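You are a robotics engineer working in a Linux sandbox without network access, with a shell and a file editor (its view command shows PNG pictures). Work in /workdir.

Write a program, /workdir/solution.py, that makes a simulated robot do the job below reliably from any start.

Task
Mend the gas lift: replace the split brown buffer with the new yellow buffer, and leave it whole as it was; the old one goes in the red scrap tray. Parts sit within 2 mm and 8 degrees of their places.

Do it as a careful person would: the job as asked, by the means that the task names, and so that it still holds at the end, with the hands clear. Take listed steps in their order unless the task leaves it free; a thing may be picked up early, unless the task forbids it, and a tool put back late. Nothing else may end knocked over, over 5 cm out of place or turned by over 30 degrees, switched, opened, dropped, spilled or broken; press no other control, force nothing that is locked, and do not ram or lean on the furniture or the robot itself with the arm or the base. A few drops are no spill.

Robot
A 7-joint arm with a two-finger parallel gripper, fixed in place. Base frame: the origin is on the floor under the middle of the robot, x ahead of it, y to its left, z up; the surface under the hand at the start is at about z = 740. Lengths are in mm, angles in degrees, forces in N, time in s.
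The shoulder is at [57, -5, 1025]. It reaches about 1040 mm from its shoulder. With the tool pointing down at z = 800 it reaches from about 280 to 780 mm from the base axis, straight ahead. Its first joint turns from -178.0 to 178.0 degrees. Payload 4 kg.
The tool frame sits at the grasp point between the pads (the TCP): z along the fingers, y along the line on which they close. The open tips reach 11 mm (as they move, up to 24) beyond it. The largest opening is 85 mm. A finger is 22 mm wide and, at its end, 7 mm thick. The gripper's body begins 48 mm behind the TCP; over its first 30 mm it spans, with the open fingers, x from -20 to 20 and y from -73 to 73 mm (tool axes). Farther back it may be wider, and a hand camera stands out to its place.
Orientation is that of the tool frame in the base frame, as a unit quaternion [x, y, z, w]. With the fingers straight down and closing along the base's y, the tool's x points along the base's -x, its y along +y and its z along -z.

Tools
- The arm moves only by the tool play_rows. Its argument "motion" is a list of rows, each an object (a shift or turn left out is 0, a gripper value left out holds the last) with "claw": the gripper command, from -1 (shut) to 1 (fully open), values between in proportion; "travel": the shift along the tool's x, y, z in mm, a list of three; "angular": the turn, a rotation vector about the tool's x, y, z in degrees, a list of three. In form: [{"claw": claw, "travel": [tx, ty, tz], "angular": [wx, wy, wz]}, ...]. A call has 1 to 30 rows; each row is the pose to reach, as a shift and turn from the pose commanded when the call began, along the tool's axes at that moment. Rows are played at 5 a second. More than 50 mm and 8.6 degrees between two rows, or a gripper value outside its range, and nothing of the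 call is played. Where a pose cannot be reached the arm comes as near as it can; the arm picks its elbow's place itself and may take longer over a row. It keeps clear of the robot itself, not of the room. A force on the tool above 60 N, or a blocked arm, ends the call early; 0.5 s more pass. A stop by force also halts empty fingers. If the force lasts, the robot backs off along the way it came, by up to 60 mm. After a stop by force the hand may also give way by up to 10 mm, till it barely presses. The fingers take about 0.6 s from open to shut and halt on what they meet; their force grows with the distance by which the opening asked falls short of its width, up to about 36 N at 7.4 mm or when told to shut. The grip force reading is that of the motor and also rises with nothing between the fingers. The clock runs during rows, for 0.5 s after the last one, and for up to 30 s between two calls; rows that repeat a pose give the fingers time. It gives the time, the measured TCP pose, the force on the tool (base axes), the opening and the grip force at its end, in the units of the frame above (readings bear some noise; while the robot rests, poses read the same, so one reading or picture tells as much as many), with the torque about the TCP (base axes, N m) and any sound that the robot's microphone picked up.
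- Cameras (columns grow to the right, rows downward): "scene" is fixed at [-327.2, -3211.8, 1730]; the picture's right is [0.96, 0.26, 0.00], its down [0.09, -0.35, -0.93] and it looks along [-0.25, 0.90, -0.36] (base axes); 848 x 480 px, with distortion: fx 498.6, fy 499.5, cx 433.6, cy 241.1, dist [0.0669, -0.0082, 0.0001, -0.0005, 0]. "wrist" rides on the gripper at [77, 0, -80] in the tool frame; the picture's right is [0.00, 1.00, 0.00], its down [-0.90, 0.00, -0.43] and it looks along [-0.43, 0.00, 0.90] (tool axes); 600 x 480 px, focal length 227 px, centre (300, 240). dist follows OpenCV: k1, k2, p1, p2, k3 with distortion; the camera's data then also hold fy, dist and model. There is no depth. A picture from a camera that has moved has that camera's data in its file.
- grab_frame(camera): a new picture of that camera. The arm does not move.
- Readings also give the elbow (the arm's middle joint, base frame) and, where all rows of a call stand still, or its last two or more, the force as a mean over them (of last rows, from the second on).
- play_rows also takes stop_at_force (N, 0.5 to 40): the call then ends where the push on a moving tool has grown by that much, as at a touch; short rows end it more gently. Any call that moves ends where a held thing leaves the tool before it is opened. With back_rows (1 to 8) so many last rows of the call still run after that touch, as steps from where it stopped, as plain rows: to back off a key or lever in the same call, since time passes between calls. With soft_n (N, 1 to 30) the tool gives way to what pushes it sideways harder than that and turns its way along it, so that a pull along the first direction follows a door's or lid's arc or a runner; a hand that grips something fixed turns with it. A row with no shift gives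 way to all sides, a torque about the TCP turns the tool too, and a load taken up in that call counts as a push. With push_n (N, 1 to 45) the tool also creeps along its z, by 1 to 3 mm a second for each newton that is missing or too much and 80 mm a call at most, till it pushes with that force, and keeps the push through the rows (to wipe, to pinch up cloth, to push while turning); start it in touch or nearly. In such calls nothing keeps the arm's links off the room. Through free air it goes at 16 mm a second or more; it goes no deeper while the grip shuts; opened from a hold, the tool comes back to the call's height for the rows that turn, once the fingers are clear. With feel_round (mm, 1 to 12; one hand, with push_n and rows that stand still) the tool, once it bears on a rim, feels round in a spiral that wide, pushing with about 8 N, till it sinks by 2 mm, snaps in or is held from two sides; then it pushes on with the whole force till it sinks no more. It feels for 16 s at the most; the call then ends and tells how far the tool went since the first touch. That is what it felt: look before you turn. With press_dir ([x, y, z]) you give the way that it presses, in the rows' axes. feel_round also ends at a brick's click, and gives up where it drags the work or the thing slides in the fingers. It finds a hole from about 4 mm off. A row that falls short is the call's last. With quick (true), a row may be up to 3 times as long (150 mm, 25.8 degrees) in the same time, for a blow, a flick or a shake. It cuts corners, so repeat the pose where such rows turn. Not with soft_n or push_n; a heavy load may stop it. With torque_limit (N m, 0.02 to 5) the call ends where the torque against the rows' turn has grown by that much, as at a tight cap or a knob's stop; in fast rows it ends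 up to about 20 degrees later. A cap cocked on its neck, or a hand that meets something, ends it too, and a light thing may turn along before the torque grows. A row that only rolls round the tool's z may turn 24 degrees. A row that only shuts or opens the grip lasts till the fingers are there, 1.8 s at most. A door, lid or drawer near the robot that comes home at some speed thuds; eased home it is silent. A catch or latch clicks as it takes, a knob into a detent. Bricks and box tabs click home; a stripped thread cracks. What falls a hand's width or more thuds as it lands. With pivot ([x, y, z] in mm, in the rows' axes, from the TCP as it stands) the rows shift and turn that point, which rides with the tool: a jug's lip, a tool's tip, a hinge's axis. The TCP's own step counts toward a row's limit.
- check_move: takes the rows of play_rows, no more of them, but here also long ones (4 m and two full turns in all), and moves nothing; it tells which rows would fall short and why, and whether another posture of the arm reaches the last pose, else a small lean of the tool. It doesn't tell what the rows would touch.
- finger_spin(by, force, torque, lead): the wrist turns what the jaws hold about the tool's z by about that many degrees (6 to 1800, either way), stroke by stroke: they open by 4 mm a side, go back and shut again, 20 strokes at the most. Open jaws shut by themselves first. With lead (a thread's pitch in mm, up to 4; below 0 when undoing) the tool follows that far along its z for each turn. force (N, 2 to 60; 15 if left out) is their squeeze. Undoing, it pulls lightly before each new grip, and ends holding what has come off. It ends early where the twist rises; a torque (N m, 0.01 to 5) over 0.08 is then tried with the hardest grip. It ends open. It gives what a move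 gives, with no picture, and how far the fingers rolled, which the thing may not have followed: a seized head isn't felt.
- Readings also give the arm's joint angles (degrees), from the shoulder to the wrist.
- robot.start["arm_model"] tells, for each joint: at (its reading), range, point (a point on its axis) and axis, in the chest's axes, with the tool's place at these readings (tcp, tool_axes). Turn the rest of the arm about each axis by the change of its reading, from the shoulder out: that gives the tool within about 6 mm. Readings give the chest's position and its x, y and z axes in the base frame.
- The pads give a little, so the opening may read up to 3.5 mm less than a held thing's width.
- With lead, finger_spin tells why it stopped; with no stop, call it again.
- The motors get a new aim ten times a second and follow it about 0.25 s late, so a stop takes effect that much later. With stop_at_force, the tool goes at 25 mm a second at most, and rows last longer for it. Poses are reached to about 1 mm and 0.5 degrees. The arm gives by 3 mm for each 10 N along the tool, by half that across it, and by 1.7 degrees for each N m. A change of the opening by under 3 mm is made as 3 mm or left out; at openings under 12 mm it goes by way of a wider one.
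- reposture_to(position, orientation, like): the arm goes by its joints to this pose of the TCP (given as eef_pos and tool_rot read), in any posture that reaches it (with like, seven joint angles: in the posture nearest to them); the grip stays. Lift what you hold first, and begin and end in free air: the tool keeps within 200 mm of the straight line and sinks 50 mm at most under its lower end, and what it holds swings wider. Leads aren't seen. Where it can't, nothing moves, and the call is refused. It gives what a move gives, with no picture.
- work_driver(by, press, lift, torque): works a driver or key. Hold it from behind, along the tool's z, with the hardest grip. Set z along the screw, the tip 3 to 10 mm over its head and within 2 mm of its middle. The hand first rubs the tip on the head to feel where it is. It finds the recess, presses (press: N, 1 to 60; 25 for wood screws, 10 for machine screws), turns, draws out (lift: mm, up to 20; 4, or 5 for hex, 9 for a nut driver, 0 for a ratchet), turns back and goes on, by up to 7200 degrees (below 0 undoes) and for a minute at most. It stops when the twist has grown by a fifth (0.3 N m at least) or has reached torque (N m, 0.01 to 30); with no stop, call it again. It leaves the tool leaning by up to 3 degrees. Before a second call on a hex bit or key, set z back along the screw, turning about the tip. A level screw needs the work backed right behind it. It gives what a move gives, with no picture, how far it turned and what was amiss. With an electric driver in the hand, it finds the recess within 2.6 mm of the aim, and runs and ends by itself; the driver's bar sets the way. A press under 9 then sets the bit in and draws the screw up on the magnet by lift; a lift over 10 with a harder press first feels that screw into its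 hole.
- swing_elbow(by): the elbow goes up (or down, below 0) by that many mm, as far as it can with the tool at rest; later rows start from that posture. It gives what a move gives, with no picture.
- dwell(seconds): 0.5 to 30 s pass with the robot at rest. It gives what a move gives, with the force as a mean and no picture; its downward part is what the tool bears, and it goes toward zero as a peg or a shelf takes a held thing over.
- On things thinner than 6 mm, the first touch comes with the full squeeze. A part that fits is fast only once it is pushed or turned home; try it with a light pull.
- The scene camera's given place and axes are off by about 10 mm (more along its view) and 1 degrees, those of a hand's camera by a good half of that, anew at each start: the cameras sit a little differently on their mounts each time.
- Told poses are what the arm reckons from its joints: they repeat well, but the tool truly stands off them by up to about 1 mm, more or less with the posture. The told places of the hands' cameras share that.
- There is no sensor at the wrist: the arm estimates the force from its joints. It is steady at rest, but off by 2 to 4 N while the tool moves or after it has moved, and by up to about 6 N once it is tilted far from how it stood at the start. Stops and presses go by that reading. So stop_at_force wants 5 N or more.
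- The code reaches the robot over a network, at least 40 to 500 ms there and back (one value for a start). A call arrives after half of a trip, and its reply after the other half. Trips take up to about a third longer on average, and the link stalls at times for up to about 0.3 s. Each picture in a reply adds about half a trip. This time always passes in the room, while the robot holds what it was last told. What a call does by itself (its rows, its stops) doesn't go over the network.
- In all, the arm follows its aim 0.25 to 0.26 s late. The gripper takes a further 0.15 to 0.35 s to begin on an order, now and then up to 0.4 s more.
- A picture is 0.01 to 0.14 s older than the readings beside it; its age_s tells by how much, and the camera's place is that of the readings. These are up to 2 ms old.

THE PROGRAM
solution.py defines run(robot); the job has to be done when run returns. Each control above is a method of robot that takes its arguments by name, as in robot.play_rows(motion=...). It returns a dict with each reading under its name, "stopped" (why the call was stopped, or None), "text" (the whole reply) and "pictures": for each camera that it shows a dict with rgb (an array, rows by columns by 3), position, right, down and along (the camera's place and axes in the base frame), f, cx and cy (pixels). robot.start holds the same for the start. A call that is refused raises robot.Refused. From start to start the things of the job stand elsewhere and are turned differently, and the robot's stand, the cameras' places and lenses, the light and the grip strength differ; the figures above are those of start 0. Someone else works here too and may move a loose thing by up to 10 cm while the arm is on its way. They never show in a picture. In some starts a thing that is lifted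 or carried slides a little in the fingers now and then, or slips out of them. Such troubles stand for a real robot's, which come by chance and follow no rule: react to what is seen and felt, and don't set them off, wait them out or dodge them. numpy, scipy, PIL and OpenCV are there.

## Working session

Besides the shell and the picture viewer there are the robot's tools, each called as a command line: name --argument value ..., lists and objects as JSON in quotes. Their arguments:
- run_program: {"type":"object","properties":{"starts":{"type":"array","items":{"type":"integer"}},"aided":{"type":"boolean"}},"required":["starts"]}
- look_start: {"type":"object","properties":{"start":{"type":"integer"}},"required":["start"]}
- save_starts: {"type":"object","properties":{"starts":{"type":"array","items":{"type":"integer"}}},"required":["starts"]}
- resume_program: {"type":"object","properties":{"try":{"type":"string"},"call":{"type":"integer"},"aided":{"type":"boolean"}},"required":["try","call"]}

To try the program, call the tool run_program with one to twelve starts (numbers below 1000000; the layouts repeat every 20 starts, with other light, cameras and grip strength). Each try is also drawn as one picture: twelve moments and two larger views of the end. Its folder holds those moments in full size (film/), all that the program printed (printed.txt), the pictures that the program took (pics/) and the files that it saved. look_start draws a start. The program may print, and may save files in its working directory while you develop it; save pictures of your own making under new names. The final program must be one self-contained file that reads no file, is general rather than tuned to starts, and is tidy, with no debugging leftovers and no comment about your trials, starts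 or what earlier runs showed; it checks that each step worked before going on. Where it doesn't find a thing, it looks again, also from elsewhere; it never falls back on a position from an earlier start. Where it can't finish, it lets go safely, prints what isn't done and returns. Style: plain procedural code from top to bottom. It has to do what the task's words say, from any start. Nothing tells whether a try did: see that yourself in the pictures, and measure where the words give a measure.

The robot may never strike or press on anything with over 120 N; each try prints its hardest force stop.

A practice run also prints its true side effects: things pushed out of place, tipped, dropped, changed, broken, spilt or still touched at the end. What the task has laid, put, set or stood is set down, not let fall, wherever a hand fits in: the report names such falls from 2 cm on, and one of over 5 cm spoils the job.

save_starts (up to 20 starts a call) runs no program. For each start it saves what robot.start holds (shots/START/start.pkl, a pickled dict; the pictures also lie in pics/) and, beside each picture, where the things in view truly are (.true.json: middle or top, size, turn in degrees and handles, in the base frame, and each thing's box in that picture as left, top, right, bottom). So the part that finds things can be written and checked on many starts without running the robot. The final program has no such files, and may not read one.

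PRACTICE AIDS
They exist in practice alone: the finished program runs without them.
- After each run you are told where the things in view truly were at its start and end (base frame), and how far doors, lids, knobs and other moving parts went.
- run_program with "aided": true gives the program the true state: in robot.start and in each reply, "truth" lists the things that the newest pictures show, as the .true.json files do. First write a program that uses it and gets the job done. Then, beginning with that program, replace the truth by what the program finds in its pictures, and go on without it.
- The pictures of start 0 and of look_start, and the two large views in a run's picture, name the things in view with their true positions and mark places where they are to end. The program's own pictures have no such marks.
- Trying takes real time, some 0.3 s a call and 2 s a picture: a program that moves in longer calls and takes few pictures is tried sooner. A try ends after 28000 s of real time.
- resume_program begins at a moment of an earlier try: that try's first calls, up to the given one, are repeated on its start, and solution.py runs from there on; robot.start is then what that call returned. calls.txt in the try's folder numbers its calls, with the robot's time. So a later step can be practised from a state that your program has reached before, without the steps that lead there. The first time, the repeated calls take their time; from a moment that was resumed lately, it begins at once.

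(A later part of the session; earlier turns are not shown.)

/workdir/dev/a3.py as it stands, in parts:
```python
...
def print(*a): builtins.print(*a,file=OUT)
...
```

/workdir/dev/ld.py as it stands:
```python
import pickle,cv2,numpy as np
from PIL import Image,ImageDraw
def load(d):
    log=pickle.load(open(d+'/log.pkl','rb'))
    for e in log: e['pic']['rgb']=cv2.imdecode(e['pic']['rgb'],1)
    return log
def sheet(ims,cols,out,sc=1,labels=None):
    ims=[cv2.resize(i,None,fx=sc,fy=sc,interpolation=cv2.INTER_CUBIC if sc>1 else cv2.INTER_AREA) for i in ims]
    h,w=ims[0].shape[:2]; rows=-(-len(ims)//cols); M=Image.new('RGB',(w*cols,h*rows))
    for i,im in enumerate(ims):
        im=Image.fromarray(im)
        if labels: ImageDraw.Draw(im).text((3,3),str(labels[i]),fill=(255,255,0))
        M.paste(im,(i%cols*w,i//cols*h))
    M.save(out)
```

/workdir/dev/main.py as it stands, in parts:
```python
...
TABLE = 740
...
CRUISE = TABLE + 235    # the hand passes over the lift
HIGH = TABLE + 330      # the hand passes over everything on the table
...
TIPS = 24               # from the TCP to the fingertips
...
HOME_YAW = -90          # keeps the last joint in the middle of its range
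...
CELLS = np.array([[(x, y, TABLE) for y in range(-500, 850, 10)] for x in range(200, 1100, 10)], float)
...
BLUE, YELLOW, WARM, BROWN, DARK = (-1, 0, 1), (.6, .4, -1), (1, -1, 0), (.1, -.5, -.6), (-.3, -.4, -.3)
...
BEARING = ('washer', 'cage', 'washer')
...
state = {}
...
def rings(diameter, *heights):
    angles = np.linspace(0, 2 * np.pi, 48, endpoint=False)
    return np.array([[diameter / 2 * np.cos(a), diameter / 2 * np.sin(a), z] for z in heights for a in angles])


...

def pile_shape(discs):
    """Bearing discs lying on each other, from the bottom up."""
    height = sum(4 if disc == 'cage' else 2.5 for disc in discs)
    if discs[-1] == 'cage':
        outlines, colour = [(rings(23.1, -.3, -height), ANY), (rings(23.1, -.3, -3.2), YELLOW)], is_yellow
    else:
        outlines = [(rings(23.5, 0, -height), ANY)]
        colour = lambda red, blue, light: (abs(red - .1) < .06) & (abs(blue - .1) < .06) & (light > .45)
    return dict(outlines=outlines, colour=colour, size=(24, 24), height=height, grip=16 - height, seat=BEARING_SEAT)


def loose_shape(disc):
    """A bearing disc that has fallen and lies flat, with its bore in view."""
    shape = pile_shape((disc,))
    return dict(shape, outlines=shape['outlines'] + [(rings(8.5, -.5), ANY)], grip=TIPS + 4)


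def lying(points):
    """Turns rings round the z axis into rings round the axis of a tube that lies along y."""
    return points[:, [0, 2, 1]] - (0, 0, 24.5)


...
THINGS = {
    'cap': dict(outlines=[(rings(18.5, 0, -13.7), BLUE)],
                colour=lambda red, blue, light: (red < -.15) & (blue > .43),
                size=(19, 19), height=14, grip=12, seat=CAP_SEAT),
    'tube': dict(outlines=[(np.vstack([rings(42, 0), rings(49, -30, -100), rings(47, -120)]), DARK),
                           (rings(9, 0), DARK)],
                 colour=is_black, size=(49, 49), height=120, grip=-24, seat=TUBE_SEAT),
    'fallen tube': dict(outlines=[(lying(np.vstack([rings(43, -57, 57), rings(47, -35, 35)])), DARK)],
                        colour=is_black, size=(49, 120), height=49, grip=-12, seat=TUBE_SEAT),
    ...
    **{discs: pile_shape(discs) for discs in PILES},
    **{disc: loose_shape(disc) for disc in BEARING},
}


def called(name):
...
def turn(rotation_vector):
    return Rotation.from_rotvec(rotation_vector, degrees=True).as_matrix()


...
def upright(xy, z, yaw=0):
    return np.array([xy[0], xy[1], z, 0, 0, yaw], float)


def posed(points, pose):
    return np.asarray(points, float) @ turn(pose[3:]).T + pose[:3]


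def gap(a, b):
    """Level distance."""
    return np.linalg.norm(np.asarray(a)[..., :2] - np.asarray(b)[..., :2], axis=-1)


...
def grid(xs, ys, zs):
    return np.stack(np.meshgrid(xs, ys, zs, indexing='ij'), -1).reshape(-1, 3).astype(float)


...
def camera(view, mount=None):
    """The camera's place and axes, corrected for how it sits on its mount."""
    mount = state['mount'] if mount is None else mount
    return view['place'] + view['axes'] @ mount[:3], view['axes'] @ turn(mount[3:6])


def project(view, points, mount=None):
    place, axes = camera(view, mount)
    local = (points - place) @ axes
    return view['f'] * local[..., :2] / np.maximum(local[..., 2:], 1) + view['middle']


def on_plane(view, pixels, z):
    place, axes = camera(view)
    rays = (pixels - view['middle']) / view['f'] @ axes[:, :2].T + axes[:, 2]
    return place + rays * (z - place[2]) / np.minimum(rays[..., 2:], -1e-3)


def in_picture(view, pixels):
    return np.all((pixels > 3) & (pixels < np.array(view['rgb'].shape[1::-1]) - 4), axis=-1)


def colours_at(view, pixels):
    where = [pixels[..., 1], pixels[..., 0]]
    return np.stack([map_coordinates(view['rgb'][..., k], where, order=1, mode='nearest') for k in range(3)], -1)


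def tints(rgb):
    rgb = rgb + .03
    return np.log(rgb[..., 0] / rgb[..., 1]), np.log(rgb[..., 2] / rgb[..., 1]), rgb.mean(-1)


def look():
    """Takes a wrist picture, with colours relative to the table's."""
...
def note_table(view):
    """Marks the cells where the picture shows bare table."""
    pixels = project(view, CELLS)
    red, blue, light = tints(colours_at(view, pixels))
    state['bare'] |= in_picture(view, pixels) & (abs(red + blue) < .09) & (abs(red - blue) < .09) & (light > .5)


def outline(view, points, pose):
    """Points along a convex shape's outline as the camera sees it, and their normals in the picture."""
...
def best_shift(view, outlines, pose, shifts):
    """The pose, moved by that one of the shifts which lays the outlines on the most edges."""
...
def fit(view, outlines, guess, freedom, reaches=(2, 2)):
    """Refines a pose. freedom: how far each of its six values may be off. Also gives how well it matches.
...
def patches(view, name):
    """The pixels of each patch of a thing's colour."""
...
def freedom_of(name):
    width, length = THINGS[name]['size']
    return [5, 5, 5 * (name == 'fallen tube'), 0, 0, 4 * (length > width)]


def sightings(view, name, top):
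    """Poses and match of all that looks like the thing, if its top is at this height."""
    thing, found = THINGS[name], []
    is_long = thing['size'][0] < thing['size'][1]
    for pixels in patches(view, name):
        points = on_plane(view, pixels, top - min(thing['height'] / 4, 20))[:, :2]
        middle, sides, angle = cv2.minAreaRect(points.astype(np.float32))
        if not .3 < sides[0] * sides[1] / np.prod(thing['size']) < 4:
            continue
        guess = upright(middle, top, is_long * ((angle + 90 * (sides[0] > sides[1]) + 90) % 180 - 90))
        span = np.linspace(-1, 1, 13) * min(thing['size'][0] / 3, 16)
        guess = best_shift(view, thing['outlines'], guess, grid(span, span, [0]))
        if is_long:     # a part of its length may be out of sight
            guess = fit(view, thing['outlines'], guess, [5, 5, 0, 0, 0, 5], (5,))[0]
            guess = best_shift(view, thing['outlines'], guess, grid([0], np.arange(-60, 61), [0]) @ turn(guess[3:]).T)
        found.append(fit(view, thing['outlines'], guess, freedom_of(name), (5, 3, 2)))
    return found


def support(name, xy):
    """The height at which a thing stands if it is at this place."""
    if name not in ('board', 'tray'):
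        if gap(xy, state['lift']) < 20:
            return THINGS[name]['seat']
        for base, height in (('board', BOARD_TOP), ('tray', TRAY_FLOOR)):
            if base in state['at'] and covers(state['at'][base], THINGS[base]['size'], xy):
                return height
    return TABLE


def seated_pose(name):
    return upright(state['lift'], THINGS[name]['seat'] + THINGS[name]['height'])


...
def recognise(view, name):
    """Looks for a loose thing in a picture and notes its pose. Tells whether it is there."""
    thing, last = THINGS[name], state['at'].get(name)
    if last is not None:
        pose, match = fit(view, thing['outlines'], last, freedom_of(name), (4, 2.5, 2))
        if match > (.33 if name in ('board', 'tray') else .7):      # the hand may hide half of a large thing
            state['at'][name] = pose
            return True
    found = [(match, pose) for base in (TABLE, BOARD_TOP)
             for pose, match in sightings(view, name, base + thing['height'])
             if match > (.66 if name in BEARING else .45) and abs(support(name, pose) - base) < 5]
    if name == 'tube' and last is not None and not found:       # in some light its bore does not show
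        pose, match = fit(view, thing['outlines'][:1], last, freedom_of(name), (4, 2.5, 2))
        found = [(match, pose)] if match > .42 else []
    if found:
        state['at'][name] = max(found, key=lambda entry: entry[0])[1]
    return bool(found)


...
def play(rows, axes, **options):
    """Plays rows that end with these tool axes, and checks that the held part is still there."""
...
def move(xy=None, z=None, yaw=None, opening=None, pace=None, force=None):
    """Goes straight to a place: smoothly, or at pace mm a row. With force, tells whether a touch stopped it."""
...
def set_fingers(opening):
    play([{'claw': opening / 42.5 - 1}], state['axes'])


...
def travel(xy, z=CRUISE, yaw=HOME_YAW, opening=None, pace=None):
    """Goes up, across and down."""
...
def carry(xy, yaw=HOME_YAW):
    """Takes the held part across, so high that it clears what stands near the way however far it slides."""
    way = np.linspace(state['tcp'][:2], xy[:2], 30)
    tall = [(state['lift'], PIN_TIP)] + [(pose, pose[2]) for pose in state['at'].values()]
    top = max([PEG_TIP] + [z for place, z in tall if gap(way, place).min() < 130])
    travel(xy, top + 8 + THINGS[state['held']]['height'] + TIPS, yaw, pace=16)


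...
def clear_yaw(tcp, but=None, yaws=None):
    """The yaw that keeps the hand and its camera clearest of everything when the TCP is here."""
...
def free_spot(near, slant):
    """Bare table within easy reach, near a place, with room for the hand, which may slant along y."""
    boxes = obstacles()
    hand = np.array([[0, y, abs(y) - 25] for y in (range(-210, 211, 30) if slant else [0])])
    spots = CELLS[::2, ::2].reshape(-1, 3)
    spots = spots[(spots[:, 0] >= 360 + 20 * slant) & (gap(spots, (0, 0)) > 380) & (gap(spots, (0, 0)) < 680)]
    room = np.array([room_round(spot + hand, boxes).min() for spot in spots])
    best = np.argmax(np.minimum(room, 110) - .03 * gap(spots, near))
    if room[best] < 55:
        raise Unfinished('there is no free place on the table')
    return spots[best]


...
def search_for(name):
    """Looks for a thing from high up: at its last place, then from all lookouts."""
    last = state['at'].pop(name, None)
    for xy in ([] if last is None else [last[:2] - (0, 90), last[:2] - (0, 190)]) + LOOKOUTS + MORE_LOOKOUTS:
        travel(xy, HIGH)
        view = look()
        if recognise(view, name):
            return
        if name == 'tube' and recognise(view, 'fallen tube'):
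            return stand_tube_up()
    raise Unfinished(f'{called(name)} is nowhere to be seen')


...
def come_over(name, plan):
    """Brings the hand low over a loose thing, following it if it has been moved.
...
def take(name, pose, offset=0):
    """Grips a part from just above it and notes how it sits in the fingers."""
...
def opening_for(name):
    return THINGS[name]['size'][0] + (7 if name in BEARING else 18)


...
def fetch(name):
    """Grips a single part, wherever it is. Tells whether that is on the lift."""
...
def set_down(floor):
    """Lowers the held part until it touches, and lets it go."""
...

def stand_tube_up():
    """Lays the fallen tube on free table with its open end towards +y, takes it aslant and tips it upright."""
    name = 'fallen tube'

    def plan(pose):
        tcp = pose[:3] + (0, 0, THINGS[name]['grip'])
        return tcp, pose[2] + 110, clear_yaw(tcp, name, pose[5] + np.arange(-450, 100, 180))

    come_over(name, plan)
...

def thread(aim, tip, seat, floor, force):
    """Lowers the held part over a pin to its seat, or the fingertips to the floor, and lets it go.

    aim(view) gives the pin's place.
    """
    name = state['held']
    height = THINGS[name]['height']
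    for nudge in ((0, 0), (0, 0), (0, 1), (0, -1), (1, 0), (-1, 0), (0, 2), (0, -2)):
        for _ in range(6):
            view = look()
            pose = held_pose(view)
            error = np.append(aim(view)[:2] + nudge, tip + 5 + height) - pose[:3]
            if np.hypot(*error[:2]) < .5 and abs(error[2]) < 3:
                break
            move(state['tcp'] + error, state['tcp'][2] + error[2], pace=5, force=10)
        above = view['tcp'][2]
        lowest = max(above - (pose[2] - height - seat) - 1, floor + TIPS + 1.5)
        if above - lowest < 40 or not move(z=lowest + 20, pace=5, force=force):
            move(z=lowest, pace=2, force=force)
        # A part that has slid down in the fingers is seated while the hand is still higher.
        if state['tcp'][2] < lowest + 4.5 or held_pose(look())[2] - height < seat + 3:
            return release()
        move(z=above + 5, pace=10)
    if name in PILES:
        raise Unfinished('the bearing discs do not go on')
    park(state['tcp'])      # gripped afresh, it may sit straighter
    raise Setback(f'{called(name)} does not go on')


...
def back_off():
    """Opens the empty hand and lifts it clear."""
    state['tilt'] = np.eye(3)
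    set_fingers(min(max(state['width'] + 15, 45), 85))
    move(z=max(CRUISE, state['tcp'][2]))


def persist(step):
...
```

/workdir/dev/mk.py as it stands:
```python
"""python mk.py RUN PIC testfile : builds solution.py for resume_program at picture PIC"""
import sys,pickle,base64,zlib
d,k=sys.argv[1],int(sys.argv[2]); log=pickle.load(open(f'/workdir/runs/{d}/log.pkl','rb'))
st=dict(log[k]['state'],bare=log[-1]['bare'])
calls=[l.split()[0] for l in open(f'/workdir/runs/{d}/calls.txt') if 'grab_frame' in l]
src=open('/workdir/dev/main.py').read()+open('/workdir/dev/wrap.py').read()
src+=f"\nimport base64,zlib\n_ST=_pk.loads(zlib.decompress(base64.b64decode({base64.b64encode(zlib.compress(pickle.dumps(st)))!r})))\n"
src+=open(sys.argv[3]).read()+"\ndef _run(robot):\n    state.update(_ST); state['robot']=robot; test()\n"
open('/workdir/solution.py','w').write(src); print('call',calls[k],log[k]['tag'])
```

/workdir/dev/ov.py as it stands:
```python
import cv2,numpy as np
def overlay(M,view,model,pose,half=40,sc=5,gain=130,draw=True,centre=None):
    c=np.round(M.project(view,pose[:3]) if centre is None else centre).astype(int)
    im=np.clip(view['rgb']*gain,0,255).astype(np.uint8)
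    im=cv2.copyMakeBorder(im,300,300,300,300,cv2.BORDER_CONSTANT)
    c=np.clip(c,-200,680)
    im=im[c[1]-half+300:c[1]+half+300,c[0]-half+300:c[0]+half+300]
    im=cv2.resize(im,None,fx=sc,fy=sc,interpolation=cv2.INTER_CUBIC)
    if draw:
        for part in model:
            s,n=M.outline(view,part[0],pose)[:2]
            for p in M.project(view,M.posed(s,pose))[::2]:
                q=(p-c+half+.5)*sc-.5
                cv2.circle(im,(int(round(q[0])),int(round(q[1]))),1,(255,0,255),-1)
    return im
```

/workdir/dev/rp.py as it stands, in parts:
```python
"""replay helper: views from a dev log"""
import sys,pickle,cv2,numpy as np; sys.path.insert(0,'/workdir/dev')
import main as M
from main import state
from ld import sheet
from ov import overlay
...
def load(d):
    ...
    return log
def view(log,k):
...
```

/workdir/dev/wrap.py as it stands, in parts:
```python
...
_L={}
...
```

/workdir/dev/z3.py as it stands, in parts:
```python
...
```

```bash
cd /workdir/dev; python - <<'E'
import pickle,collections
rows=pickle.load(open('/tmp/rows.pkl','rb'))
for name in ('cap','tube','fallen tube','new buffer','old buffer','tray','washer','cage'):
    r=[x for x in rows if x[2]==name and not x[3] and x[5]>.25]
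    print(name,len(r))
    seen=set()
    for x in sorted(r,key=lambda x:-x[4]):
        key=(x[0],round(x[6][0]/40),round(x[6][1]/40))
        if key in seen: continue
        seen.add(key)
        if len(seen)<=9: print('   ',x)
print('true, low share')
for x in rows:
    if x[3] and x[5]<.35: print('   ',x)
E
```

```text
cap 19
    ('037_start346', 3, 'cap', False, 0.79, 0.41, [747.0, -25.0])
    ('028_start104', 3, 'cap', False, 0.75, 0.46, [838.0, -220.0])
    ('037_start304', 3, 'cap', False, 0.73, 0.44, [835.0, -217.0])
    ('029_start117', 2, 'cap', False, 0.57, 0.38, [648.0, -18.0])
    ('030_start4226', 3, 'cap', False, 0.55, 0.34, [735.0, -20.0])
    ('034_start4226', 3, 'cap', False, 0.55, 0.34, [735.0, -20.0])
    ('029_start112', 1, 'cap', False, 0.52, 0.27, [543.0, -113.0])
    ('037_start306', 2, 'cap', False, 0.52, 0.43, [724.0, 60.0])
    ('041_start60106', 2, 'cap', False, 0.51, 0.4, [723.0, 60.0])
tube 2
    ('037_start346', 2, 'tube', False, 0.5, 0.62, [677.0, 136.0])
    ('037_start306', 2, 'tube', False, 0.49, 0.64, [677.0, 133.0])
fallen tube 51
    ('025_start2', 81, 'fallen tube', False, 0.6, 0.8, [443.0, 328.0])
    ('028_start104', 2, 'fallen tube', False, 0.6, 0.49, [758.0, -9.0])
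    ('030_start2024', 2, 'fallen tube', False, 0.58, 0.51, [740.0, 9.0])
    ('041_start60004', 2, 'fallen tube', False, 0.58, 0.57, [737.0, 16.0])
    ('034_start2024', 2, 'fallen tube', False, 0.57, 0.51, [740.0, 9.0])
    ('037_start303', 67, 'fallen tube', False, 0.57, 0.39, [657.0, 130.0])
    ('029_start121', 2, 'fallen tube', False, 0.55, 0.47, [537.0, 131.0])
    ('030_start5327', 64, 'fallen tube', False, 0.55, 0.43, [603.0, 125.0])
    ('037_start344', 2, 'fallen tube', False, 0.55, 0.51, [745.0, 6.0])
new buffer 14
    ('025_start9', 87, 'new buffer', False, 0.58, 0.68, [625.0, 296.0])
    ('025_start13', 17, 'new buffer', False, 0.57, 0.71, [569.0, -67.0])
    ('024_start5', 21, 'new buffer', False, 0.56, 0.57, [612.0, 80.0])
    ('024_start13', 17, 'new buffer', False, 0.53, 0.49, [567.0, -47.0])
    ('025_start9', 71, 'new buffer', False, 0.48, 0.32, [603.0, 102.0])
old buffer 12
    ('024_start13', 20, 'old buffer', False, 0.53, 0.38, [551.0, -53.0])
    ('023_start5', 25, 'old buffer', False, 0.48, 0.49, [718.0, 20.0])
    ('024_start5', 17, 'old buffer', False, 0.48, 0.46, [660.0, 40.0])
    ('024_start9', 17, 'old buffer', False, 0.48, 0.49, [611.0, 91.0])
    ('023_start47', 48, 'old buffer', False, 0.47, 0.54, [591.0, -13.0])
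    ('024_start11', 17, 'old buffer', False, 0.47, 0.52, [559.0, 88.0])
    ('024_start2', 17, 'old buffer', False, 0.47, 0.46, [632.0, -65.0])
    ('025_start13', 20, 'old buffer', False, 0.47, 0.38, [552.0, -53.0])
    ('025_start7', 17, 'old buffer', False, 0.45, 0.51, [561.0, 88.0])
tray 166
    ('041_start60106', 2, 'tray', False, 0.94, 1.0, [612.0, -153.0])
    ('028_start106', 2, 'tray', False, 0.92, 1.0, [611.0, -153.0])
    ('033_start200', 2, 'tray', False, 0.92, 0.99, [646.0, -202.0])
    ('041_start60700', 2, 'tray', False, 0.92, 0.99, [647.0, -199.0])
    ('029_start120', 2, 'tray', False, 0.9, 0.99, [646.0, -201.0])
    ('050_start70616', 37, 'tray', False, 0.9, 1.0, [540.0, -134.0])
    ('025_start11', 3, 'tray', False, 0.89, 1.0, [429.0, -12.0])
    ('030_start4226', 2, 'tray', False, 0.89, 1.0, [611.0, -151.0])
    ('033_start220', 2, 'tray', False, 0.88, 0.99, [648.0, -198.0])
washer 4
    ('037_start324', 42, 'washer', False, 0.73, 1.0, [736.0, 273.0])
    ('028_start104', 37, 'washer', False, 0.7, 0.68, [726.0, 293.0])
    ('037_start364', 45, 'washer', False, 0.69, 0.89, [738.0, 292.0])
    ('025_start5', 68, 'washer', False, 0.67, 0.53, [634.0, 43.0])
cage 111
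    ('028_start100', 20, 'cage', False, 0.88, 0.49, [673.0, -105.0])
    ('037_start344', 21, 'cage', False, 0.82, 0.82, [683.0, -68.0])
    ('028_start104', 3, 'cage', False, 0.81, 1.0, [691.0, -65.0])
    ('028_start110', 2, 'cage', False, 0.81, 1.0, [651.0, -176.0])
    ('029_start119', 3, 'cage', False, 0.81, 1.0, [571.0, -147.0])
    ('033_start212', 3, 'cage', False, 0.81, 1.0, [430.0, -131.0])
    ('037_start306', 3, 'cage', False, 0.81, 0.8, [670.0, -8.0])
    ('041_start60211', 3, 'cage', False, 0.81, 1.0, [652.0, -93.0])
    ('041_start60908', 3, 'cage', False, 0.81, 1.0, [662.0, -87.0])
true, low share
    ('023_start47', 39, 'new buffer', True, 0.45, 0.19, [406.0, 74.0])
    ('023_start47', 42, 'fallen tube', True, 0.65, 0.11, [250.0, 244.0])
    ('023_start47', 50, 'fallen tube', True, 0.61, 0.11, [251.0, 260.0])
    ('023_start47', 58, 'fallen tube', True, 0.64, 0.19, [261.0, 260.0])
    ('024_start13', 24, 'cap', True, 0.49, 0.17, [378.0, 56.0])
    ('024_start2', 16, 'tray', True, 0.5, 0.32, [696.0, -84.0])
    ('029_start120', 24, 'new buffer', True, 0.82, 0.34, [664.0, -82.0])
    ('037_start364', 79, 'board', True, 0.47, 0.32, [677.0, 270.0])
    ('049_start70616', 20, 'board', True, 0.46, 0.31, [526.0, 371.0])
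```

```bash
cd /workdir/dev; python - <<'E'
s=open('main.py').read()
def rep(a,b):
    global s
    assert s.count(a)==1,a
    s=s.replace(a,b)
rep('''def pile_shape(discs):''','''def is_table(red, blue, light):
    return (abs(red + blue) < .09) & (abs(red - blue) < .09) & (light > .5)


def pile_shape(discs):''')
rep('''    red, blue, light = tints(colours_at(view, pixels))
    state['bare'] |= in_picture(view, pixels) & (abs(red + blue) < .09) & (abs(red - blue) < .09) & (light > .5)
''','''    state['bare'] |= in_picture(view, pixels) & is_table(*tints(colours_at(view, pixels)))
''')
rep('''def seated_pose(name):''','''def stands_on(view, name, pose, base):
    """Whether a sighting can stand at this height. Table shows round a real thing, but not round a drawing."""
    height = support(name, pose)
    samples, normals = outline(view, THINGS[name]['outlines'][0][0], pose)
    around = colours_at(view, project(view, posed(samples, pose)) + 8 * normals)
    return abs(height - base) < 5 and (height > TABLE or np.mean(is_table(*tints(around))) > .1)


def seated_pose(name):''')
rep("and abs(support(name, pose) - base) < 5]","and stands_on(view, name, pose, base)]")
open('main.py','w').write(s)
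E
sed -i 's/^SPOTS=.*/SPOTS=[((400,-270),-90),((330,560),100),((300,330),-30),((330,600),60),((680,-120),-30),((440,480),10),((440,-20),-150)]/' z3.py; python mk.py 043_start70616 65 z3.py
```

```text
call 215 put_tube_back/put_on_lift/fetch/take
```

resume_program --try "042_start70616" --call 210 --aided true

```text
start 70616: the program ran to its end; ended at 1357 s after 522 calls; force stops 0; side effects: none; picture: runs/051_start70616/film.png
truly, at the start (base frame, mm): yellow buffer middle [682.0, 17.0, 751.0], turned 65.0 degrees; outer tube middle [556.0, 150.0, 852.0], turned -90.0 degrees; retaining cap middle [556.0, 150.0, 920.0], turned -90.0 degrees; scrap top [539.0, -132.0, 744.0], turned -62.0 degrees; parking board middle [526.0, 370.0, 759.0], turned -90.0 degrees
truly, at the end (base frame, mm): outer tube middle [380.0, -30.0, 800.0], turned -75.0 degrees; split brown buffer middle [541.0, -132.0, 755.0], turned -145.0 degrees; scrap top [539.0, -132.0, 744.0], turned -62.0 degrees; red scrap tray middle [539.0, -132.0, 757.0], turned -62.0 degrees; parking board middle [526.0, 343.0, 759.0], turned -97.0 degrees
(400, -270) ok
(330, 560) ok
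(300, 330) ok
!! Setback the tube slipped out of the fingers
(330, 600) ok
!! Setback the fallen tube slipped out of the fingers
!! Setback the tube slipped out of the fingers
(680, -120) ok
(440, 480) ok
(440, -20) ok
!! Setback the tube slipped out of the fingers
Traceback (most recent call last):
  File "solution.py", line 1128, in run
    try: _run(_Robot(robot))
         ~~~~^^^^^^^^^^^^^^^
  File "solution.py", line 1153, in _run
    state.update(_ST); state['robot']=robot; test()
                                             ~~~~^^
  File "solution.py", line 1150, in test
    park(state['tcp']); move(z=CRUISE)
    ~~~~^^^^^^^^^^^^^^
  File "solution.py", line 679, in park
    carry(free_spot(near, slant=state['tilt'][2, 2] < .9))
    ~~~~~^^^^^^^^^^^^^^^^^^^^^^^^^^^^^^^^^^^^^^^^^^^^^^^^^
  File "solution.py", line 504, in carry
    travel(xy, top + 8 + THINGS[state['held']]['height'] + TIPS, yaw, pace=16)
    ~~~~~~^^^^^^^^^^^^^^^^^^^^^^^^^^^^^^^^^^^^^^^^^^^^^^^^^^^^^^^^^^^^^^^^^^^^
  File "solution.py", line 493, in travel
    move(z=z, pace=pace)
    ~~~~^^^^^^^^^^^^^^^^
  File "solution.py", line 474, in move
    if play(rows, stretch[-1][1], **options)['stopped']:
       ~~~~^^^^^^^^^^^^^^^^^^^^^^^^^^^^^^^^^
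  File "solution.py", line 442, in play
    raise Setback(f'{called(name)} slipped out of the fingers')
<run_path>.Setback: the tube slipped out of the fingers
```

```bash
cd /workdir/dev; cat > y10.py <<'E'
import glob,pickle,re
for d in sorted(glob.glob('../runs/0[2-5][0-9]_*')):
    try: txt=open(d+'/log.txt').read()
    except Exception: continue
    sl=re.findall(r'(TEST DROP[^\n]*\n[^\n]*\n)?!! Setback (.*) slipped',txt)
    if not sl: continue
    log=pickle.load(open(d+'/log.pkl','rb')); tl=set()
    for e in log:
        for o in e['truth'] or []:
            if o.get('tilt',0)>25 and 'leaflet' not in o['name'] and not e['state']['held']: tl.add((o['name'].split()[-1] if 'buffer' not in o['name'] else o['name'],round(o['tilt']/30)*30))
    print(d[8:],[('T:' if a else '')+b for a,b in sl],sorted(tl))
E
python y10.py; python - <<'E'
import pickle,glob
for f in sorted(glob.glob('/workdir/shots/*/start.pkl'))[:20]:
    s=pickle.load(open(f,'rb')); print(s['eef_pos'],s['tool_rot'],s['gripper_width'])
E
```

```text
020_start47 ['tube'] [('tube', 90)]
020_start49 ['tube'] [('tube', 90)]
020_start8 ['tube'] []
022_start49 ['tube'] []
023_start13 ['T:tube'] [('tube', 90)]
023_start2 ['T:tube'] [('tube', 90)]
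023_start47 ['T:tube', 'tube', 'fallen tube'] [('tube', 90)]
023_start5 ['T:tube'] [('tube', 90)]
024_start11 ['T:tube'] [('tube', 90)]
024_start13 ['T:tube'] [('tube', 90)]
024_start2 ['T:tube'] []
024_start5 ['T:tube'] [('tube', 90)]
024_start9 ['T:tube'] [('tube', 90), ('washer', 180)]
025_start11 ['T:tube', 'washer'] [('tube', 90), ('washer', 180)]
025_start13 ['T:tube'] [('tube', 90)]
025_start2 ['tube', 'T:tube', 'new buffer', 'washer'] [('tube', 90), ('washer', 180)]
025_start5 ["T:('washer', 'cage')"] [('washer', 30)]
025_start7 ['T:tube'] [('tube', 90)]
025_start9 ["T:('washer', 'cage')"] [('cage', 180), ('washer', 180)]
028_start109 ['washer', 'washer'] [('cage', 180), ('washer', 180)]
030_start10832 ['tube'] [('tube', 90)]
037_start305 ['the new buffer'] []
037_start306 ['the cap'] []
037_start346 ['the old buffer'] []
037_start364 ['the tube'] [('tube', 90)]
045_start70616 ['the tube'] []
049_start70616 ['the tube'] []
051_start70616 ['the tube', 'the fallen tube', 'the tube', 'the tube'] [('tube', 90)]
[427.4, -307.7, 1112.4] [0.001, 1.0, -0.001, 0.0] 85.2
[313.9, -206.8, 1196.8] [0.001, 1.0, 0.0, 0.0] 85.2
[459.3, -103.6, 1083.0] [0.001, 1.0, 0.0, 0.0] 85.0
[354.0, -128.0, 1207.9] [0.0, 1.0, 0.0, -0.001] 85.1
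[361.0, -106.7, 1208.6] [0.0, 1.0, 0.0, 0.0] 85.1
[367.7, -77.8, 1197.5] [0.0, 1.0, 0.0, 0.0] 85.1
[344.3, -151.7, 1194.5] [0.0, 1.0, 0.0, 0.0] 85.3
[432.0, -158.1, 1148.2] [0.001, 1.0, 0.0, 0.0] 85.1
[356.9, 118.7, 1210.4] [-0.001, 1.0, -0.001, 0.0] 85.3
[368.5, 77.8, 1159.4] [0.0, 1.0, 0.001, 0.0] 85.2
[454.6, 70.0, 1112.8] [0.001, 1.0, 0.0, 0.0] 85.0
[374.8, 37.3, 1155.1] [0.001, 1.0, 0.001, 0.0] 85.0
[372.6, -56.8, 1193.7] [0.0, 1.0, -0.002, 0.001] 85.1
[371.7, -58.8, 1203.1] [0.0, 1.0, 0.001, 0.0] 85.1
[351.8, -133.4, 1188.8] [0.0, 1.0, 0.0, 0.0] 85.3
[358.5, 112.9, 1149.5] [0.001, 1.0, -0.002, 0.0] 85.1
[376.6, 19.2, 1142.2] [0.0, 1.0, 0.0, 0.002] 85.0
[450.0, 99.2, 1082.9] [0.0, 1.0, 0.0, 0.0] 85.3
[278.6, 253.2, 1112.7] [0.0, 1.0, 0.0, 0.0] 85.0
[342.9, 154.5, 1170.9] [0.0, 1.0, 0.0, 0.0] 85.1
```

```bash
cd /workdir/dev; grep -n "^PIC" ../runs/043_start70616/log.txt | sed -n 33,44p; cat > z4.py <<'E'
NAME='new buffer'; KEY='yellow'
def test():
    b=np.zeros(CELLS.shape[:2],bool); b[:,:state['bare'].shape[1]]=state['bare']; state['bare']=b
    state['bumps']=[]; rng=np.random.default_rng(1); L=state['lift']
    for i in range(14):
        try: persist(lambda: fetch(NAME))
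        except Unfinished as e: print('FAILED',e); return
        try:
            a=rng.uniform(-2.6,-.6); u=np.array([np.cos(a),np.sin(a)]); d=rng.uniform(75,110)
            travel(L+(d+64)*u,978,pace=16)
            v=state['axes'].T@np.append(-16*u,0)
            state['held']=None
            rows=[dict(travel=(v*k).tolist(),claw=-1 if k<2 else -.1) for k in range(1,8)]
            play(rows,state['axes']); state['at'][NAME]=upright(L+d*u,762); state['tilt']=np.eye(3)
        except Setback: back_off()
        travel(state['at'][NAME],CRUISE,opening=60); look()
        print([(o['centre'],o['tilt']) for o in _L['log'][-1]['truth'] if KEY in o['name']])
E
python mk.py 043_start70616 37 z4.py
```

```text
138:PIC 32 take_bearing_off/pile_on_lift/look_at_lift
143:PIC 33 scrap_old_buffer/fetch/is_seated/look_at_lift
147:PIC 34 scrap_old_buffer/fetch/take
153:PIC 35 scrap_old_buffer/come_over
157:PIC 36 scrap_old_buffer/come_over
165:PIC 37 scrap_old_buffer
170:PIC 38 fit_new_buffer/put_on_lift/fetch/come_over
175:PIC 39 fit_new_buffer/put_on_lift/fetch/come_over
179:PIC 40 fit_new_buffer/put_on_lift/fetch/take
183:PIC 41 fit_new_buffer/put_on_lift/thread_on_lift/thread
186:PIC 42 fit_new_buffer/put_on_lift/thread_on_lift/thread
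189:PIC 43 fit_new_buffer/put_on_lift/thread_on_lift/thread
call 123 scrap_old_buffer
```

resume_program --try "043_start70616" --call 123 --aided true

```text
start 70616: the program ran to its end; ended at 288 s after 69 calls; force stops 0; side effects: none; picture: runs/052_start70616/film.png
truly, at the start (base frame, mm): yellow buffer middle [682.0, 17.0, 751.0], turned 65.0 degrees; outer tube middle [556.0, 150.0, 852.0], turned -90.0 degrees; retaining cap middle [556.0, 150.0, 920.0], turned -90.0 degrees; scrap top [539.0, -132.0, 744.0], turned -62.0 degrees; parking board middle [526.0, 370.0, 759.0], turned -90.0 degrees
truly, at the end (base frame, mm): yellow buffer middle [491.0, 37.0, 752.0], turned 53.0 degrees; outer tube middle [381.0, 380.0, 800.0], turned -90.0 degrees; retaining cap middle [400.0, 160.0, 747.0], turned -90.0 degrees; split brown buffer middle [542.0, -132.0, 755.0], turned -134.0 degrees; scrap top [539.0, -132.0, 744.0], turned -62.0 degrees; red scrap tray middle [539.0, -132.0, 757.0], turned -62.0 degrees; leaflet middle [773.0, 399.0, 873.0], turned -83.0 degrees
[([541.0, -2.0, 751.0], 0)]
[([491.0, 37.0, 752.0], 90)]
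!! Unfinished the new buffer is nowhere to be seen
FAILED the new buffer is nowhere to be seen
```

```bash
cd /workdir/dev; for s in 305 306 346 364; do grep -h -B2 "slipped" ../runs/037_start$s/log.txt | cut -c1-190; done; python - <<'E'
from rp import *
log=load('../runs/052_start70616')
ims=[]
for k,e in enumerate(log):
    t=[o for o in e['truth'] if 'yellow' in o['name']]
    if t and t[0]['tilt']>45:
        v=view(log,k); print(k,e['tag'],t[0])
        ims.append(overlay(M,v,[],M.upright(t[0]['centre'],752),half=25,sc=6,draw=False))
cv2.imwrite('../pics/m1.png',np.hstack(ims[:6])[...,::-1])
E
```

```text
  fit_new_buffer/put_on_lift/thread_on_lift/carry/travel/move 220.9 [546.2, 139.8, 978.8] F [0.7, -0.4, -1.9] w 23.8 g 21.8  
  fit_new_buffer/put_on_lift/thread_on_lift/carry/travel/move 221.9 [569.4, 131.1, 977.9] F [-0.8, -1.3, -0.4] w 0.0 g 18.0 stopped in row 4: the held thing left the tool; the commande {'hea
!! Setback the new buffer slipped out of the fingers
  take_cap_off/park/set_down/move 92.0 [479.6, 139.9, 851.8] F [-2.9, 0.7, -0.9] w 18.7 g 39.0  
  take_cap_off/park/set_down/move 94.7 [480.1, 140.2, 804.1] F [-3.2, -0.9, -1.7] w 0.0 g 31.1 stopped in row 10: the held thing left the tool; the command 
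!! Setback the cap slipped out of the fingers
  scrap_old_buffer/come_over/carry/travel/move 208.5 [656.5, 150.8, 978.2] F [-0.6, 1.8, -0.7] w 23.9 g 37.0  
  scrap_old_buffer/come_over/carry/travel/move 212.3 [621.4, -74.6, 977.7] F [0.1, 1.3, 0.0] w 0.0 g 29.5 stopped in row 16: the held thing left the tool; the command {'heard': 'thud'}
!! Setback the old buffer slipped out of the fingers
   > take ('tube', 'grasp', [0.18, -0.33, 24.15], 'vs', [-0.16, -0.02, 24.15], [0.74])
  put_tube_back/put_on_lift/thread_on_lift/carry/travel/move 333.3 [520.0, 260.8, 1005.5] F [-0.2, 1.0, 2.0] w 38.4 g 1.2 stopped in row 12: the held thing left the tool; the command {'heard
!! Setback the tube slipped out of the fingers
8 test {'name': 'yellow buffer', 'centre': [491.0, 37.0, 752.0], 'size': [24.0, 24.0, 22.0], 'yaw': 53.0, 'tilt': 90, 'foot_top_z': [735.0, 769.0]}
9 test/fetch/come_over {'name': 'yellow buffer', 'centre': [491.0, 37.0, 752.0], 'size': [24.0, 24.0, 22.0], 'yaw': 53.0, 'tilt': 90, 'foot_top_z': [735.0, 769.0]}
10 test/fetch/come_over/search_for {'name': 'yellow buffer', 'centre': [491.0, 37.0, 752.0], 'size': [24.0, 24.0, 22.0], 'yaw': 53.0, 'tilt': 90, 'foot_top_z': [735.0, 769.0]}
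11 test/fetch/come_over/search_for {'name': 'yellow buffer', 'centre': [491.0, 37.0, 752.0], 'size': [24.0, 24.0, 22.0], 'yaw': 53.0, 'tilt': 90, 'foot_top_z': [735.0, 769.0]}
12 test/fetch/come_over/search_for {'name': 'yellow buffer', 'centre': [491.0, 37.0, 752.0], 'size': [24.0, 24.0, 22.0], 'yaw': 53.0, 'tilt': 90, 'foot_top_z': [735.0, 769.0]}
13 test/fetch/come_over/search_for {'name': 'yellow buffer', 'centre': [491.0, 37.0, 752.0], 'size': [24.0, 24.0, 22.0], 'yaw': 53.0, 'tilt': 90, 'foot_top_z': [735.0, 769.0]}
14 test/fetch/come_over/search_for {'name': 'yellow buffer', 'centre': [491.0, 37.0, 752.0], 'size': [24.0, 24.0, 22.0], 'yaw': 53.0, 'tilt': 90, 'foot_top_z': [735.0, 769.0]}
15 test/fetch/come_over/search_for {'name': 'yellow buffer', 'centre': [491.0, 37.0, 752.0], 'size': [24.0, 24.0, 22.0], 'yaw': 53.0, 'tilt': 90, 'foot_top_z': [735.0, 769.0]}
16 test/fetch/come_over/search_for {'name': 'yellow buffer', 'centre': [491.0, 37.0, 752.0], 'size': [24.0, 24.0, 22.0], 'yaw': 53.0, 'tilt': 90, 'foot_top_z': [735.0, 769.0]}
17 test/fetch/come_over/search_for {'name': 'yellow buffer', 'centre': [491.0, 37.0, 752.0], 'size': [24.0, 24.0, 22.0], 'yaw': 53.0, 'tilt': 90, 'foot_top_z': [735.0, 769.0]}
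18 test/fetch/come_over/search_for {'name': 'yellow buffer', 'centre': [491.0, 37.0, 752.0], 'size': [24.0, 24.0, 22.0], 'yaw': 53.0, 'tilt': 90, 'foot_top_z': [735.0, 769.0]}
19 test/fetch/come_over/search_for {'name': 'yellow buffer', 'centre': [491.0, 37.0, 752.0], 'size': [24.0, 24.0, 22.0], 'yaw': 53.0, 'tilt': 90, 'foot_top_z': [735.0, 769.0]}
20 test/fetch/come_over/search_for {'name': 'yellow buffer', 'centre': [491.0, 37.0, 752.0], 'size': [24.0, 24.0, 22.0], 'yaw': 53.0, 'tilt': 90, 'foot_top_z': [735.0, 769.0]}
21 test/fetch/come_over/search_for {'name': 'yellow buffer', 'centre': [491.0, 37.0, 752.0], 'size': [24.0, 24.0, 22.0], 'yaw': 53.0, 'tilt': 90, 'foot_top_z': [735.0, 769.0]}
22 test/fetch/come_over/search_for {'name': 'yellow buffer', 'centre': [491.0, 37.0, 752.0], 'size': [24.0, 24.0, 22.0], 'yaw': 53.0, 'tilt': 90, 'foot_top_z': [735.0, 769.0]}
23 test/fetch/come_over/search_for {'name': 'yellow buffer', 'centre': [491.0, 37.0, 752.0], 'size': [24.0, 24.0, 22.0], 'yaw': 53.0, 'tilt': 90, 'foot_top_z': [735.0, 769.0]}
24 test/fetch/come_over/search_for {'name': 'yellow buffer', 'centre': [491.0, 37.0, 752.0], 'size': [24.0, 24.0, 22.0], 'yaw': 53.0, 'tilt': 90, 'foot_top_z': [735.0, 769.0]}
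```

View /workdir/pics/m1.png

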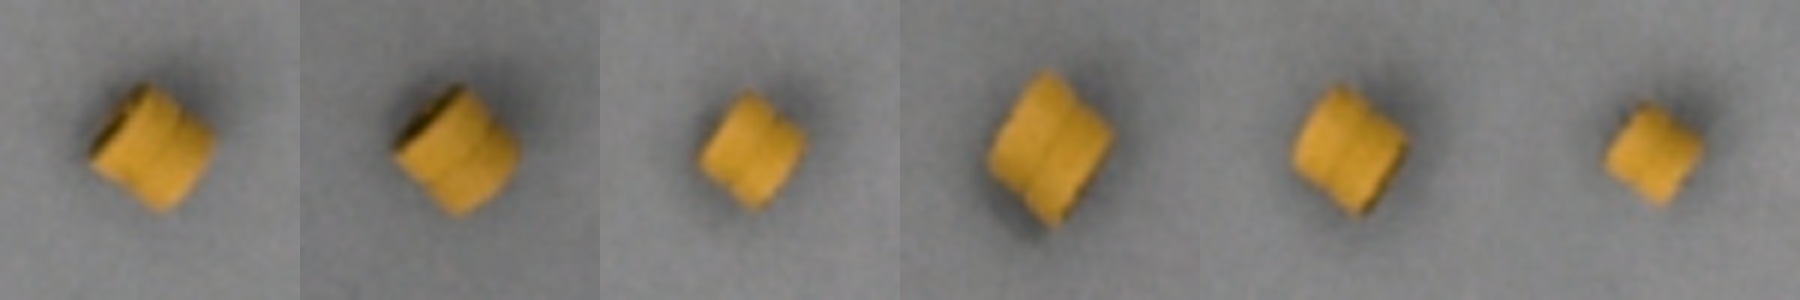

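```bash
cd /workdir/dev; cp main.py main_v3.py; python - <<'E'
s=open('main.py').read()
def rep(a,b):
    global s
    assert s.count(a)==1,a
    s=s.replace(a,b)
rep('''def lying(points):
    """Turns rings round the z axis into rings round the axis of a tube that lies along y."""
    return points[:, [0, 2, 1]] - (0, 0, 24.5)
''','''def lying(points, width):
    """Turns rings round the z axis into rings round the axis of a part that lies along y."""
    return points[:, [0, 2, 1]] - (0, 0, width / 2)


def fallen_shape(thing):
    """A small part that has fallen on its side."""
    (points, change), width, length = thing['outlines'][0], thing['size'][0], thing['height']
    return dict(thing, outlines=[(lying(points + (0, 0, length / 2), width), change)],
                size=(width, length), height=width, grip=TIPS + 5 - width)
''')
rep("rings(47, -35, 35)])), DARK)]","rings(47, -35, 35)]), 49), DARK)]")
rep('''    **{disc: loose_shape(disc) for disc in BEARING},
}
''','''    **{disc: loose_shape(disc) for disc in BEARING},
}
THINGS.update({f'fallen {name}': fallen_shape(THINGS[name]) for name in ('cap', 'old buffer', 'new buffer')})
''')
rep("4 * (length > width)]","4 * (length != width)]")
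old=s[s.index("    is_long = thing['size'][0]"):s.index("def support(")]
rep(old,'''    width, length = thing['size']
    for pixels in patches(view, name):
        points = on_plane(view, pixels, top - min(thing['height'] / 4, 20))[:, :2]
        middle, sides, angle = cv2.minAreaRect(points.astype(np.float32))
        if not .3 < sides[0] * sides[1] / (width * length) < 4:
            continue
        yaws = [0] if length == width else [angle + 90 * (sides[0] > sides[1])] if length > 50 else [angle, angle + 90]
        for yaw in yaws:
            span = np.linspace(-1, 1, 13) * min(width / 3, 16)
            guess = best_shift(view, thing['outlines'], upright(middle, top, (yaw + 90) % 180 - 90), grid(span, span, [0]))
            if length > 50:     # a part of its length may be out of sight
                guess = fit(view, thing['outlines'], guess, [5, 5, 0, 0, 0, 5], (5,))[0]
                slides = grid([0], np.arange(-60, 61), [0]) @ turn(guess[3:]).T
                guess = best_shift(view, thing['outlines'], guess, slides)
            found.append(fit(view, thing['outlines'], guess, freedom_of(name), (5, 3, 2)))
    return found


''')
rep('''        if name == 'tube' and recognise(view, 'fallen tube'):
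            return stand_tube_up()
''','''        if f'fallen {name}' in THINGS and recognise(view, f'fallen {name}'):
            return stand_up(name)
''')
old=s[s.index("def stand_tube_up"):s.index("def thread(aim")]
rep(old,'''def lay_out(name):
    """Lays a fallen part on free table, along y and with its open end towards +y."""
    width, length = THINGS[name]['size']

    def plan(pose):
        tcp = pose[:3] + (0, 0, THINGS[name]['grip'])
        return tcp, pose[2] + 50 + length / 2, clear_yaw(tcp, name, pose[5] + np.arange(-450, 100, 180))

    set_fingers(opening_for(name) + 6)
    come_over(name, plan)
    # It is gripped so that it shows one end to the camera.
    pose = state['at'][name]
    along = turn(pose[3:])[:, 1]
    side = np.sign(along @ state['axes'][:, 0])
    take(name, pose, max(length / 2 - 38, 0) * side * along)
    view = look()
    end = project(view, posed(lying(rings(.78 * width, side * length / 2), width), pose))
    closed = np.mean(THINGS[name]['colour'](*tints(colours_at(view, end)))) > .6
    by_its_ends = abs(state['width'] - length) < abs(state['width'] - width)
    carry(free_spot(pose, slant=True), HOME_YAW - (90 if by_its_ends else 180 * closed))
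    set_down(TABLE)


def tip_over(name, result):
    """Takes a part aslant and gives it a quarter turn, so that its end towards +y comes to be its bottom."""
    length, height = THINGS[name]['size'][1], THINGS[name]['height']

    def plan(pose):
        return pose[:3], pose[2] + 50 + length / 2, HOME_YAW + (pose[5] + 45) % 90 - 45

    come_over(name, plan)
    pose = state['at'][name]
    pose[5] = plan(pose)[2] - HOME_YAW
    offset = turn(pose[3:]) @ (0, -15 - length / 10, -5)
    state['tilt'] = turn([0, 55, 0])
    move(pose[:3] + offset, pose[2] + 45, HOME_YAW + pose[5])
    take(name, pose, offset)
    move(z=TABLE + 55 + length / 2, pace=15)
    state['held'], state['tilt'] = result, turn([0, -90, 0]) @ state['tilt']
    state['grasp'] += state['axes'].T @ turn(pose[3:]) @ (0, -length / 2, -height / 2)
    move()
    set_down(TABLE)
    move(z=CRUISE)


def stand_up(name):
    lay_out(f'fallen {name}')
    tip_over(f'fallen {name}', name)


''')
rep("[0, y, abs(y) - 25]","[0, y, .7 * abs(y) - 25]")
open('main.py','w').write(s)
E
cat > z5.py <<'E'
def tr(key): print([(o['centre'],o['tilt'],o['yaw']) for o in _L['log'][-1]['truth'] if key in o['name']])
def looks(name,key):
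    p=state['at'][name]
    for xy,z,yaw in ((p[:2]-(0,90),HIGH,-90),(p,CRUISE,-90),(p,p[2]+45,-90),(p,p[2]+45,-150),(p,p[2]+45,-270),(p,p[2]+45,-90)):
        move(xy,z,yaw); look()
    tr(key)
def test():
    b=np.zeros(CELLS.shape[:2],bool); b[:,:state['bare'].shape[1]]=state['bare']; state['bare']=b
    state['bumps']=[]
    THINGS['upturned cap']=dict(THINGS['cap'],grip=15); THINGS['c0']=dict(THINGS['cap'],grip=15)
    fetch('cap'); carry(free_spot(state['tcp'],True)); set_down(TABLE); looks('cap','cap')
    state['at']['c0']=state['at'].pop('cap')
    for a,b in (('c0','fallen cap'),('fallen cap','upturned cap'),('upturned cap','fallen cap')):
        tip_over(a,b); looks(b,'cap')
    stand_up('cap'); looks('cap','cap')
E
python mk.py 043_start70616 37 z5.py
```

```text
call 123 scrap_old_buffer
```

resume_program --try "043_start70616" --call 123 --aided true

```text
start 70616: the program ran to its end; ended at 491 s after 165 calls; force stops 0; side effects: none; picture: runs/053_start70616/film.png
truly, at the start (base frame, mm): yellow buffer middle [682.0, 17.0, 751.0], turned 65.0 degrees; outer tube middle [556.0, 150.0, 852.0], turned -90.0 degrees; retaining cap middle [556.0, 150.0, 920.0], turned -90.0 degrees; scrap top [539.0, -132.0, 744.0], turned -62.0 degrees; parking board middle [526.0, 370.0, 759.0], turned -90.0 degrees
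truly, at the end (base frame, mm): yellow buffer middle [682.0, 17.0, 751.0], turned 65.0 degrees; outer tube middle [381.0, 380.0, 800.0], turned -90.0 degrees; retaining cap middle [379.0, 10.0, 747.0], turned -82.0 degrees; red scrap tray middle [539.0, -132.0, 757.0], turned -62.0 degrees; parking board middle [526.0, 370.0, 759.0], turned -90.0 degrees
[([380.0, 39.0, 747.0], 0, -90.0)]
[([381.0, 8.0, 750.0], 90, 0.0)]
[([381.0, -23.0, 747.0], 180, 75.0)]
[([380.0, -56.0, 750.0], 90, 0.0)]
[([379.0, 10.0, 747.0], 0, -82.0)]
```

```bash
cd /workdir/dev; grep "!!\|> take\|stopped" ../runs/053_start70616/log.txt | cut -c1-170; python - <<'E'
from rp import *
log=load('../runs/053_start70616')
rows=[];cur=[]
for k,e in enumerate(log):
    t=[o for o in e['truth'] if 'cap' in o['name']]
    if e['tag']=='test/looks' or e['tag'].endswith('lay_out'):
        v=view(log,k); c=t[0]['centre']; 
        im=overlay(M,v,[],M.upright(c,c[2]),half=28,sc=4,draw=False,gain=190)
        up=max([m for p,m in M.sightings(v,'cap',754) if M.gap(p,c)<15],default=0)
        fa=sorted([(round(float(m),2),round(p[5])) for p,m in M.sightings(v,'fallen cap',759) if M.gap(p,c)<15])[::-1]
        cv2.putText(im,f'{k} t{t[0]["tilt"]} up {up:.2f}',(3,14),0,.5,(255,255,0),1); cv2.putText(im,str(fa),(3,215),0,.45,(255,255,0),1)
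        cur.append(im)
while len(cur)%6: cur.append(cur[0]*0)
x=cur.pop(24); cur.insert(30,x)
cv2.imwrite('../pics/m1.png',np.vstack([np.hstack(cur[i:i+6]) for i in range(0,len(cur),6)])[...,::-1])
E
```

```text
   > take ('cap', 'grasp', [0.03, 0.02, -12.1], 'vs', [0.35, -0.28, -12.1], [0.65])
  test/set_down/move 214.4 [379.9, 39.9, 766.0] F [0.2, 0.6, 1.5] w 18.9 g 34.8 stopped in row 10: the force on the tool changed by as much  
   > take ('c0', 'grasp', [-0.14, 14.59, -9.62], 'vs', [1.05, 15.21, -9.62], [0.74])
  test/tip_over/set_down/move 268.3 [378.7, 24.6, 766.2] F [2.8, 0.4, 3.4] w 18.9 g 34.8 stopped in row 8: the force on the tool changed by as much a 
   > take ('fallen cap', 'grasp', [0.71, 15.52, -5.33], 'vs', [0.05, 15.71, -5.33], [0.64])
  test/tip_over/set_down/move 323.1 [380.2, -7.9, 766.1] F [2.1, -1.1, 4.9] w 18.2 g 35.1 stopped in row 7: the force on the tool changed by as much a 
   > take ('upturned cap', 'grasp', [-0.02, 16.13, -9.99], 'vs', [0.4, 16.23, -9.99], [0.69])
  test/tip_over/set_down/move 377.9 [380.0, -38.7, 765.8] F [3.3, 0.6, 3.9] w 18.2 g 34.3 stopped in row 8: the force on the tool changed by as much a 
   > take ('fallen cap', 'grasp', [0.08, -0.15, -10.3], 'vs', [0.16, -0.38, -10.3], [0.64])
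  test/stand_up/lay_out/set_down/move 433.8 [380.7, 40.1, 769.2] F [1.4, 1.6, 1.9] w 18.9 g 35.1 stopped in row 8: the force on the tool changed by as much a 
   > take ('fallen cap', 'grasp', [0.77, 16.31, -4.4], 'vs', [0.66, 15.58, -4.4], [0.61])
  test/stand_up/tip_over/set_down/move 462.4 [379.6, 24.2, 766.1] F [1.6, -0.5, 2.8] w 18.9 g 35.1 stopped in row 8: the force on the tool changed by as much a 
```

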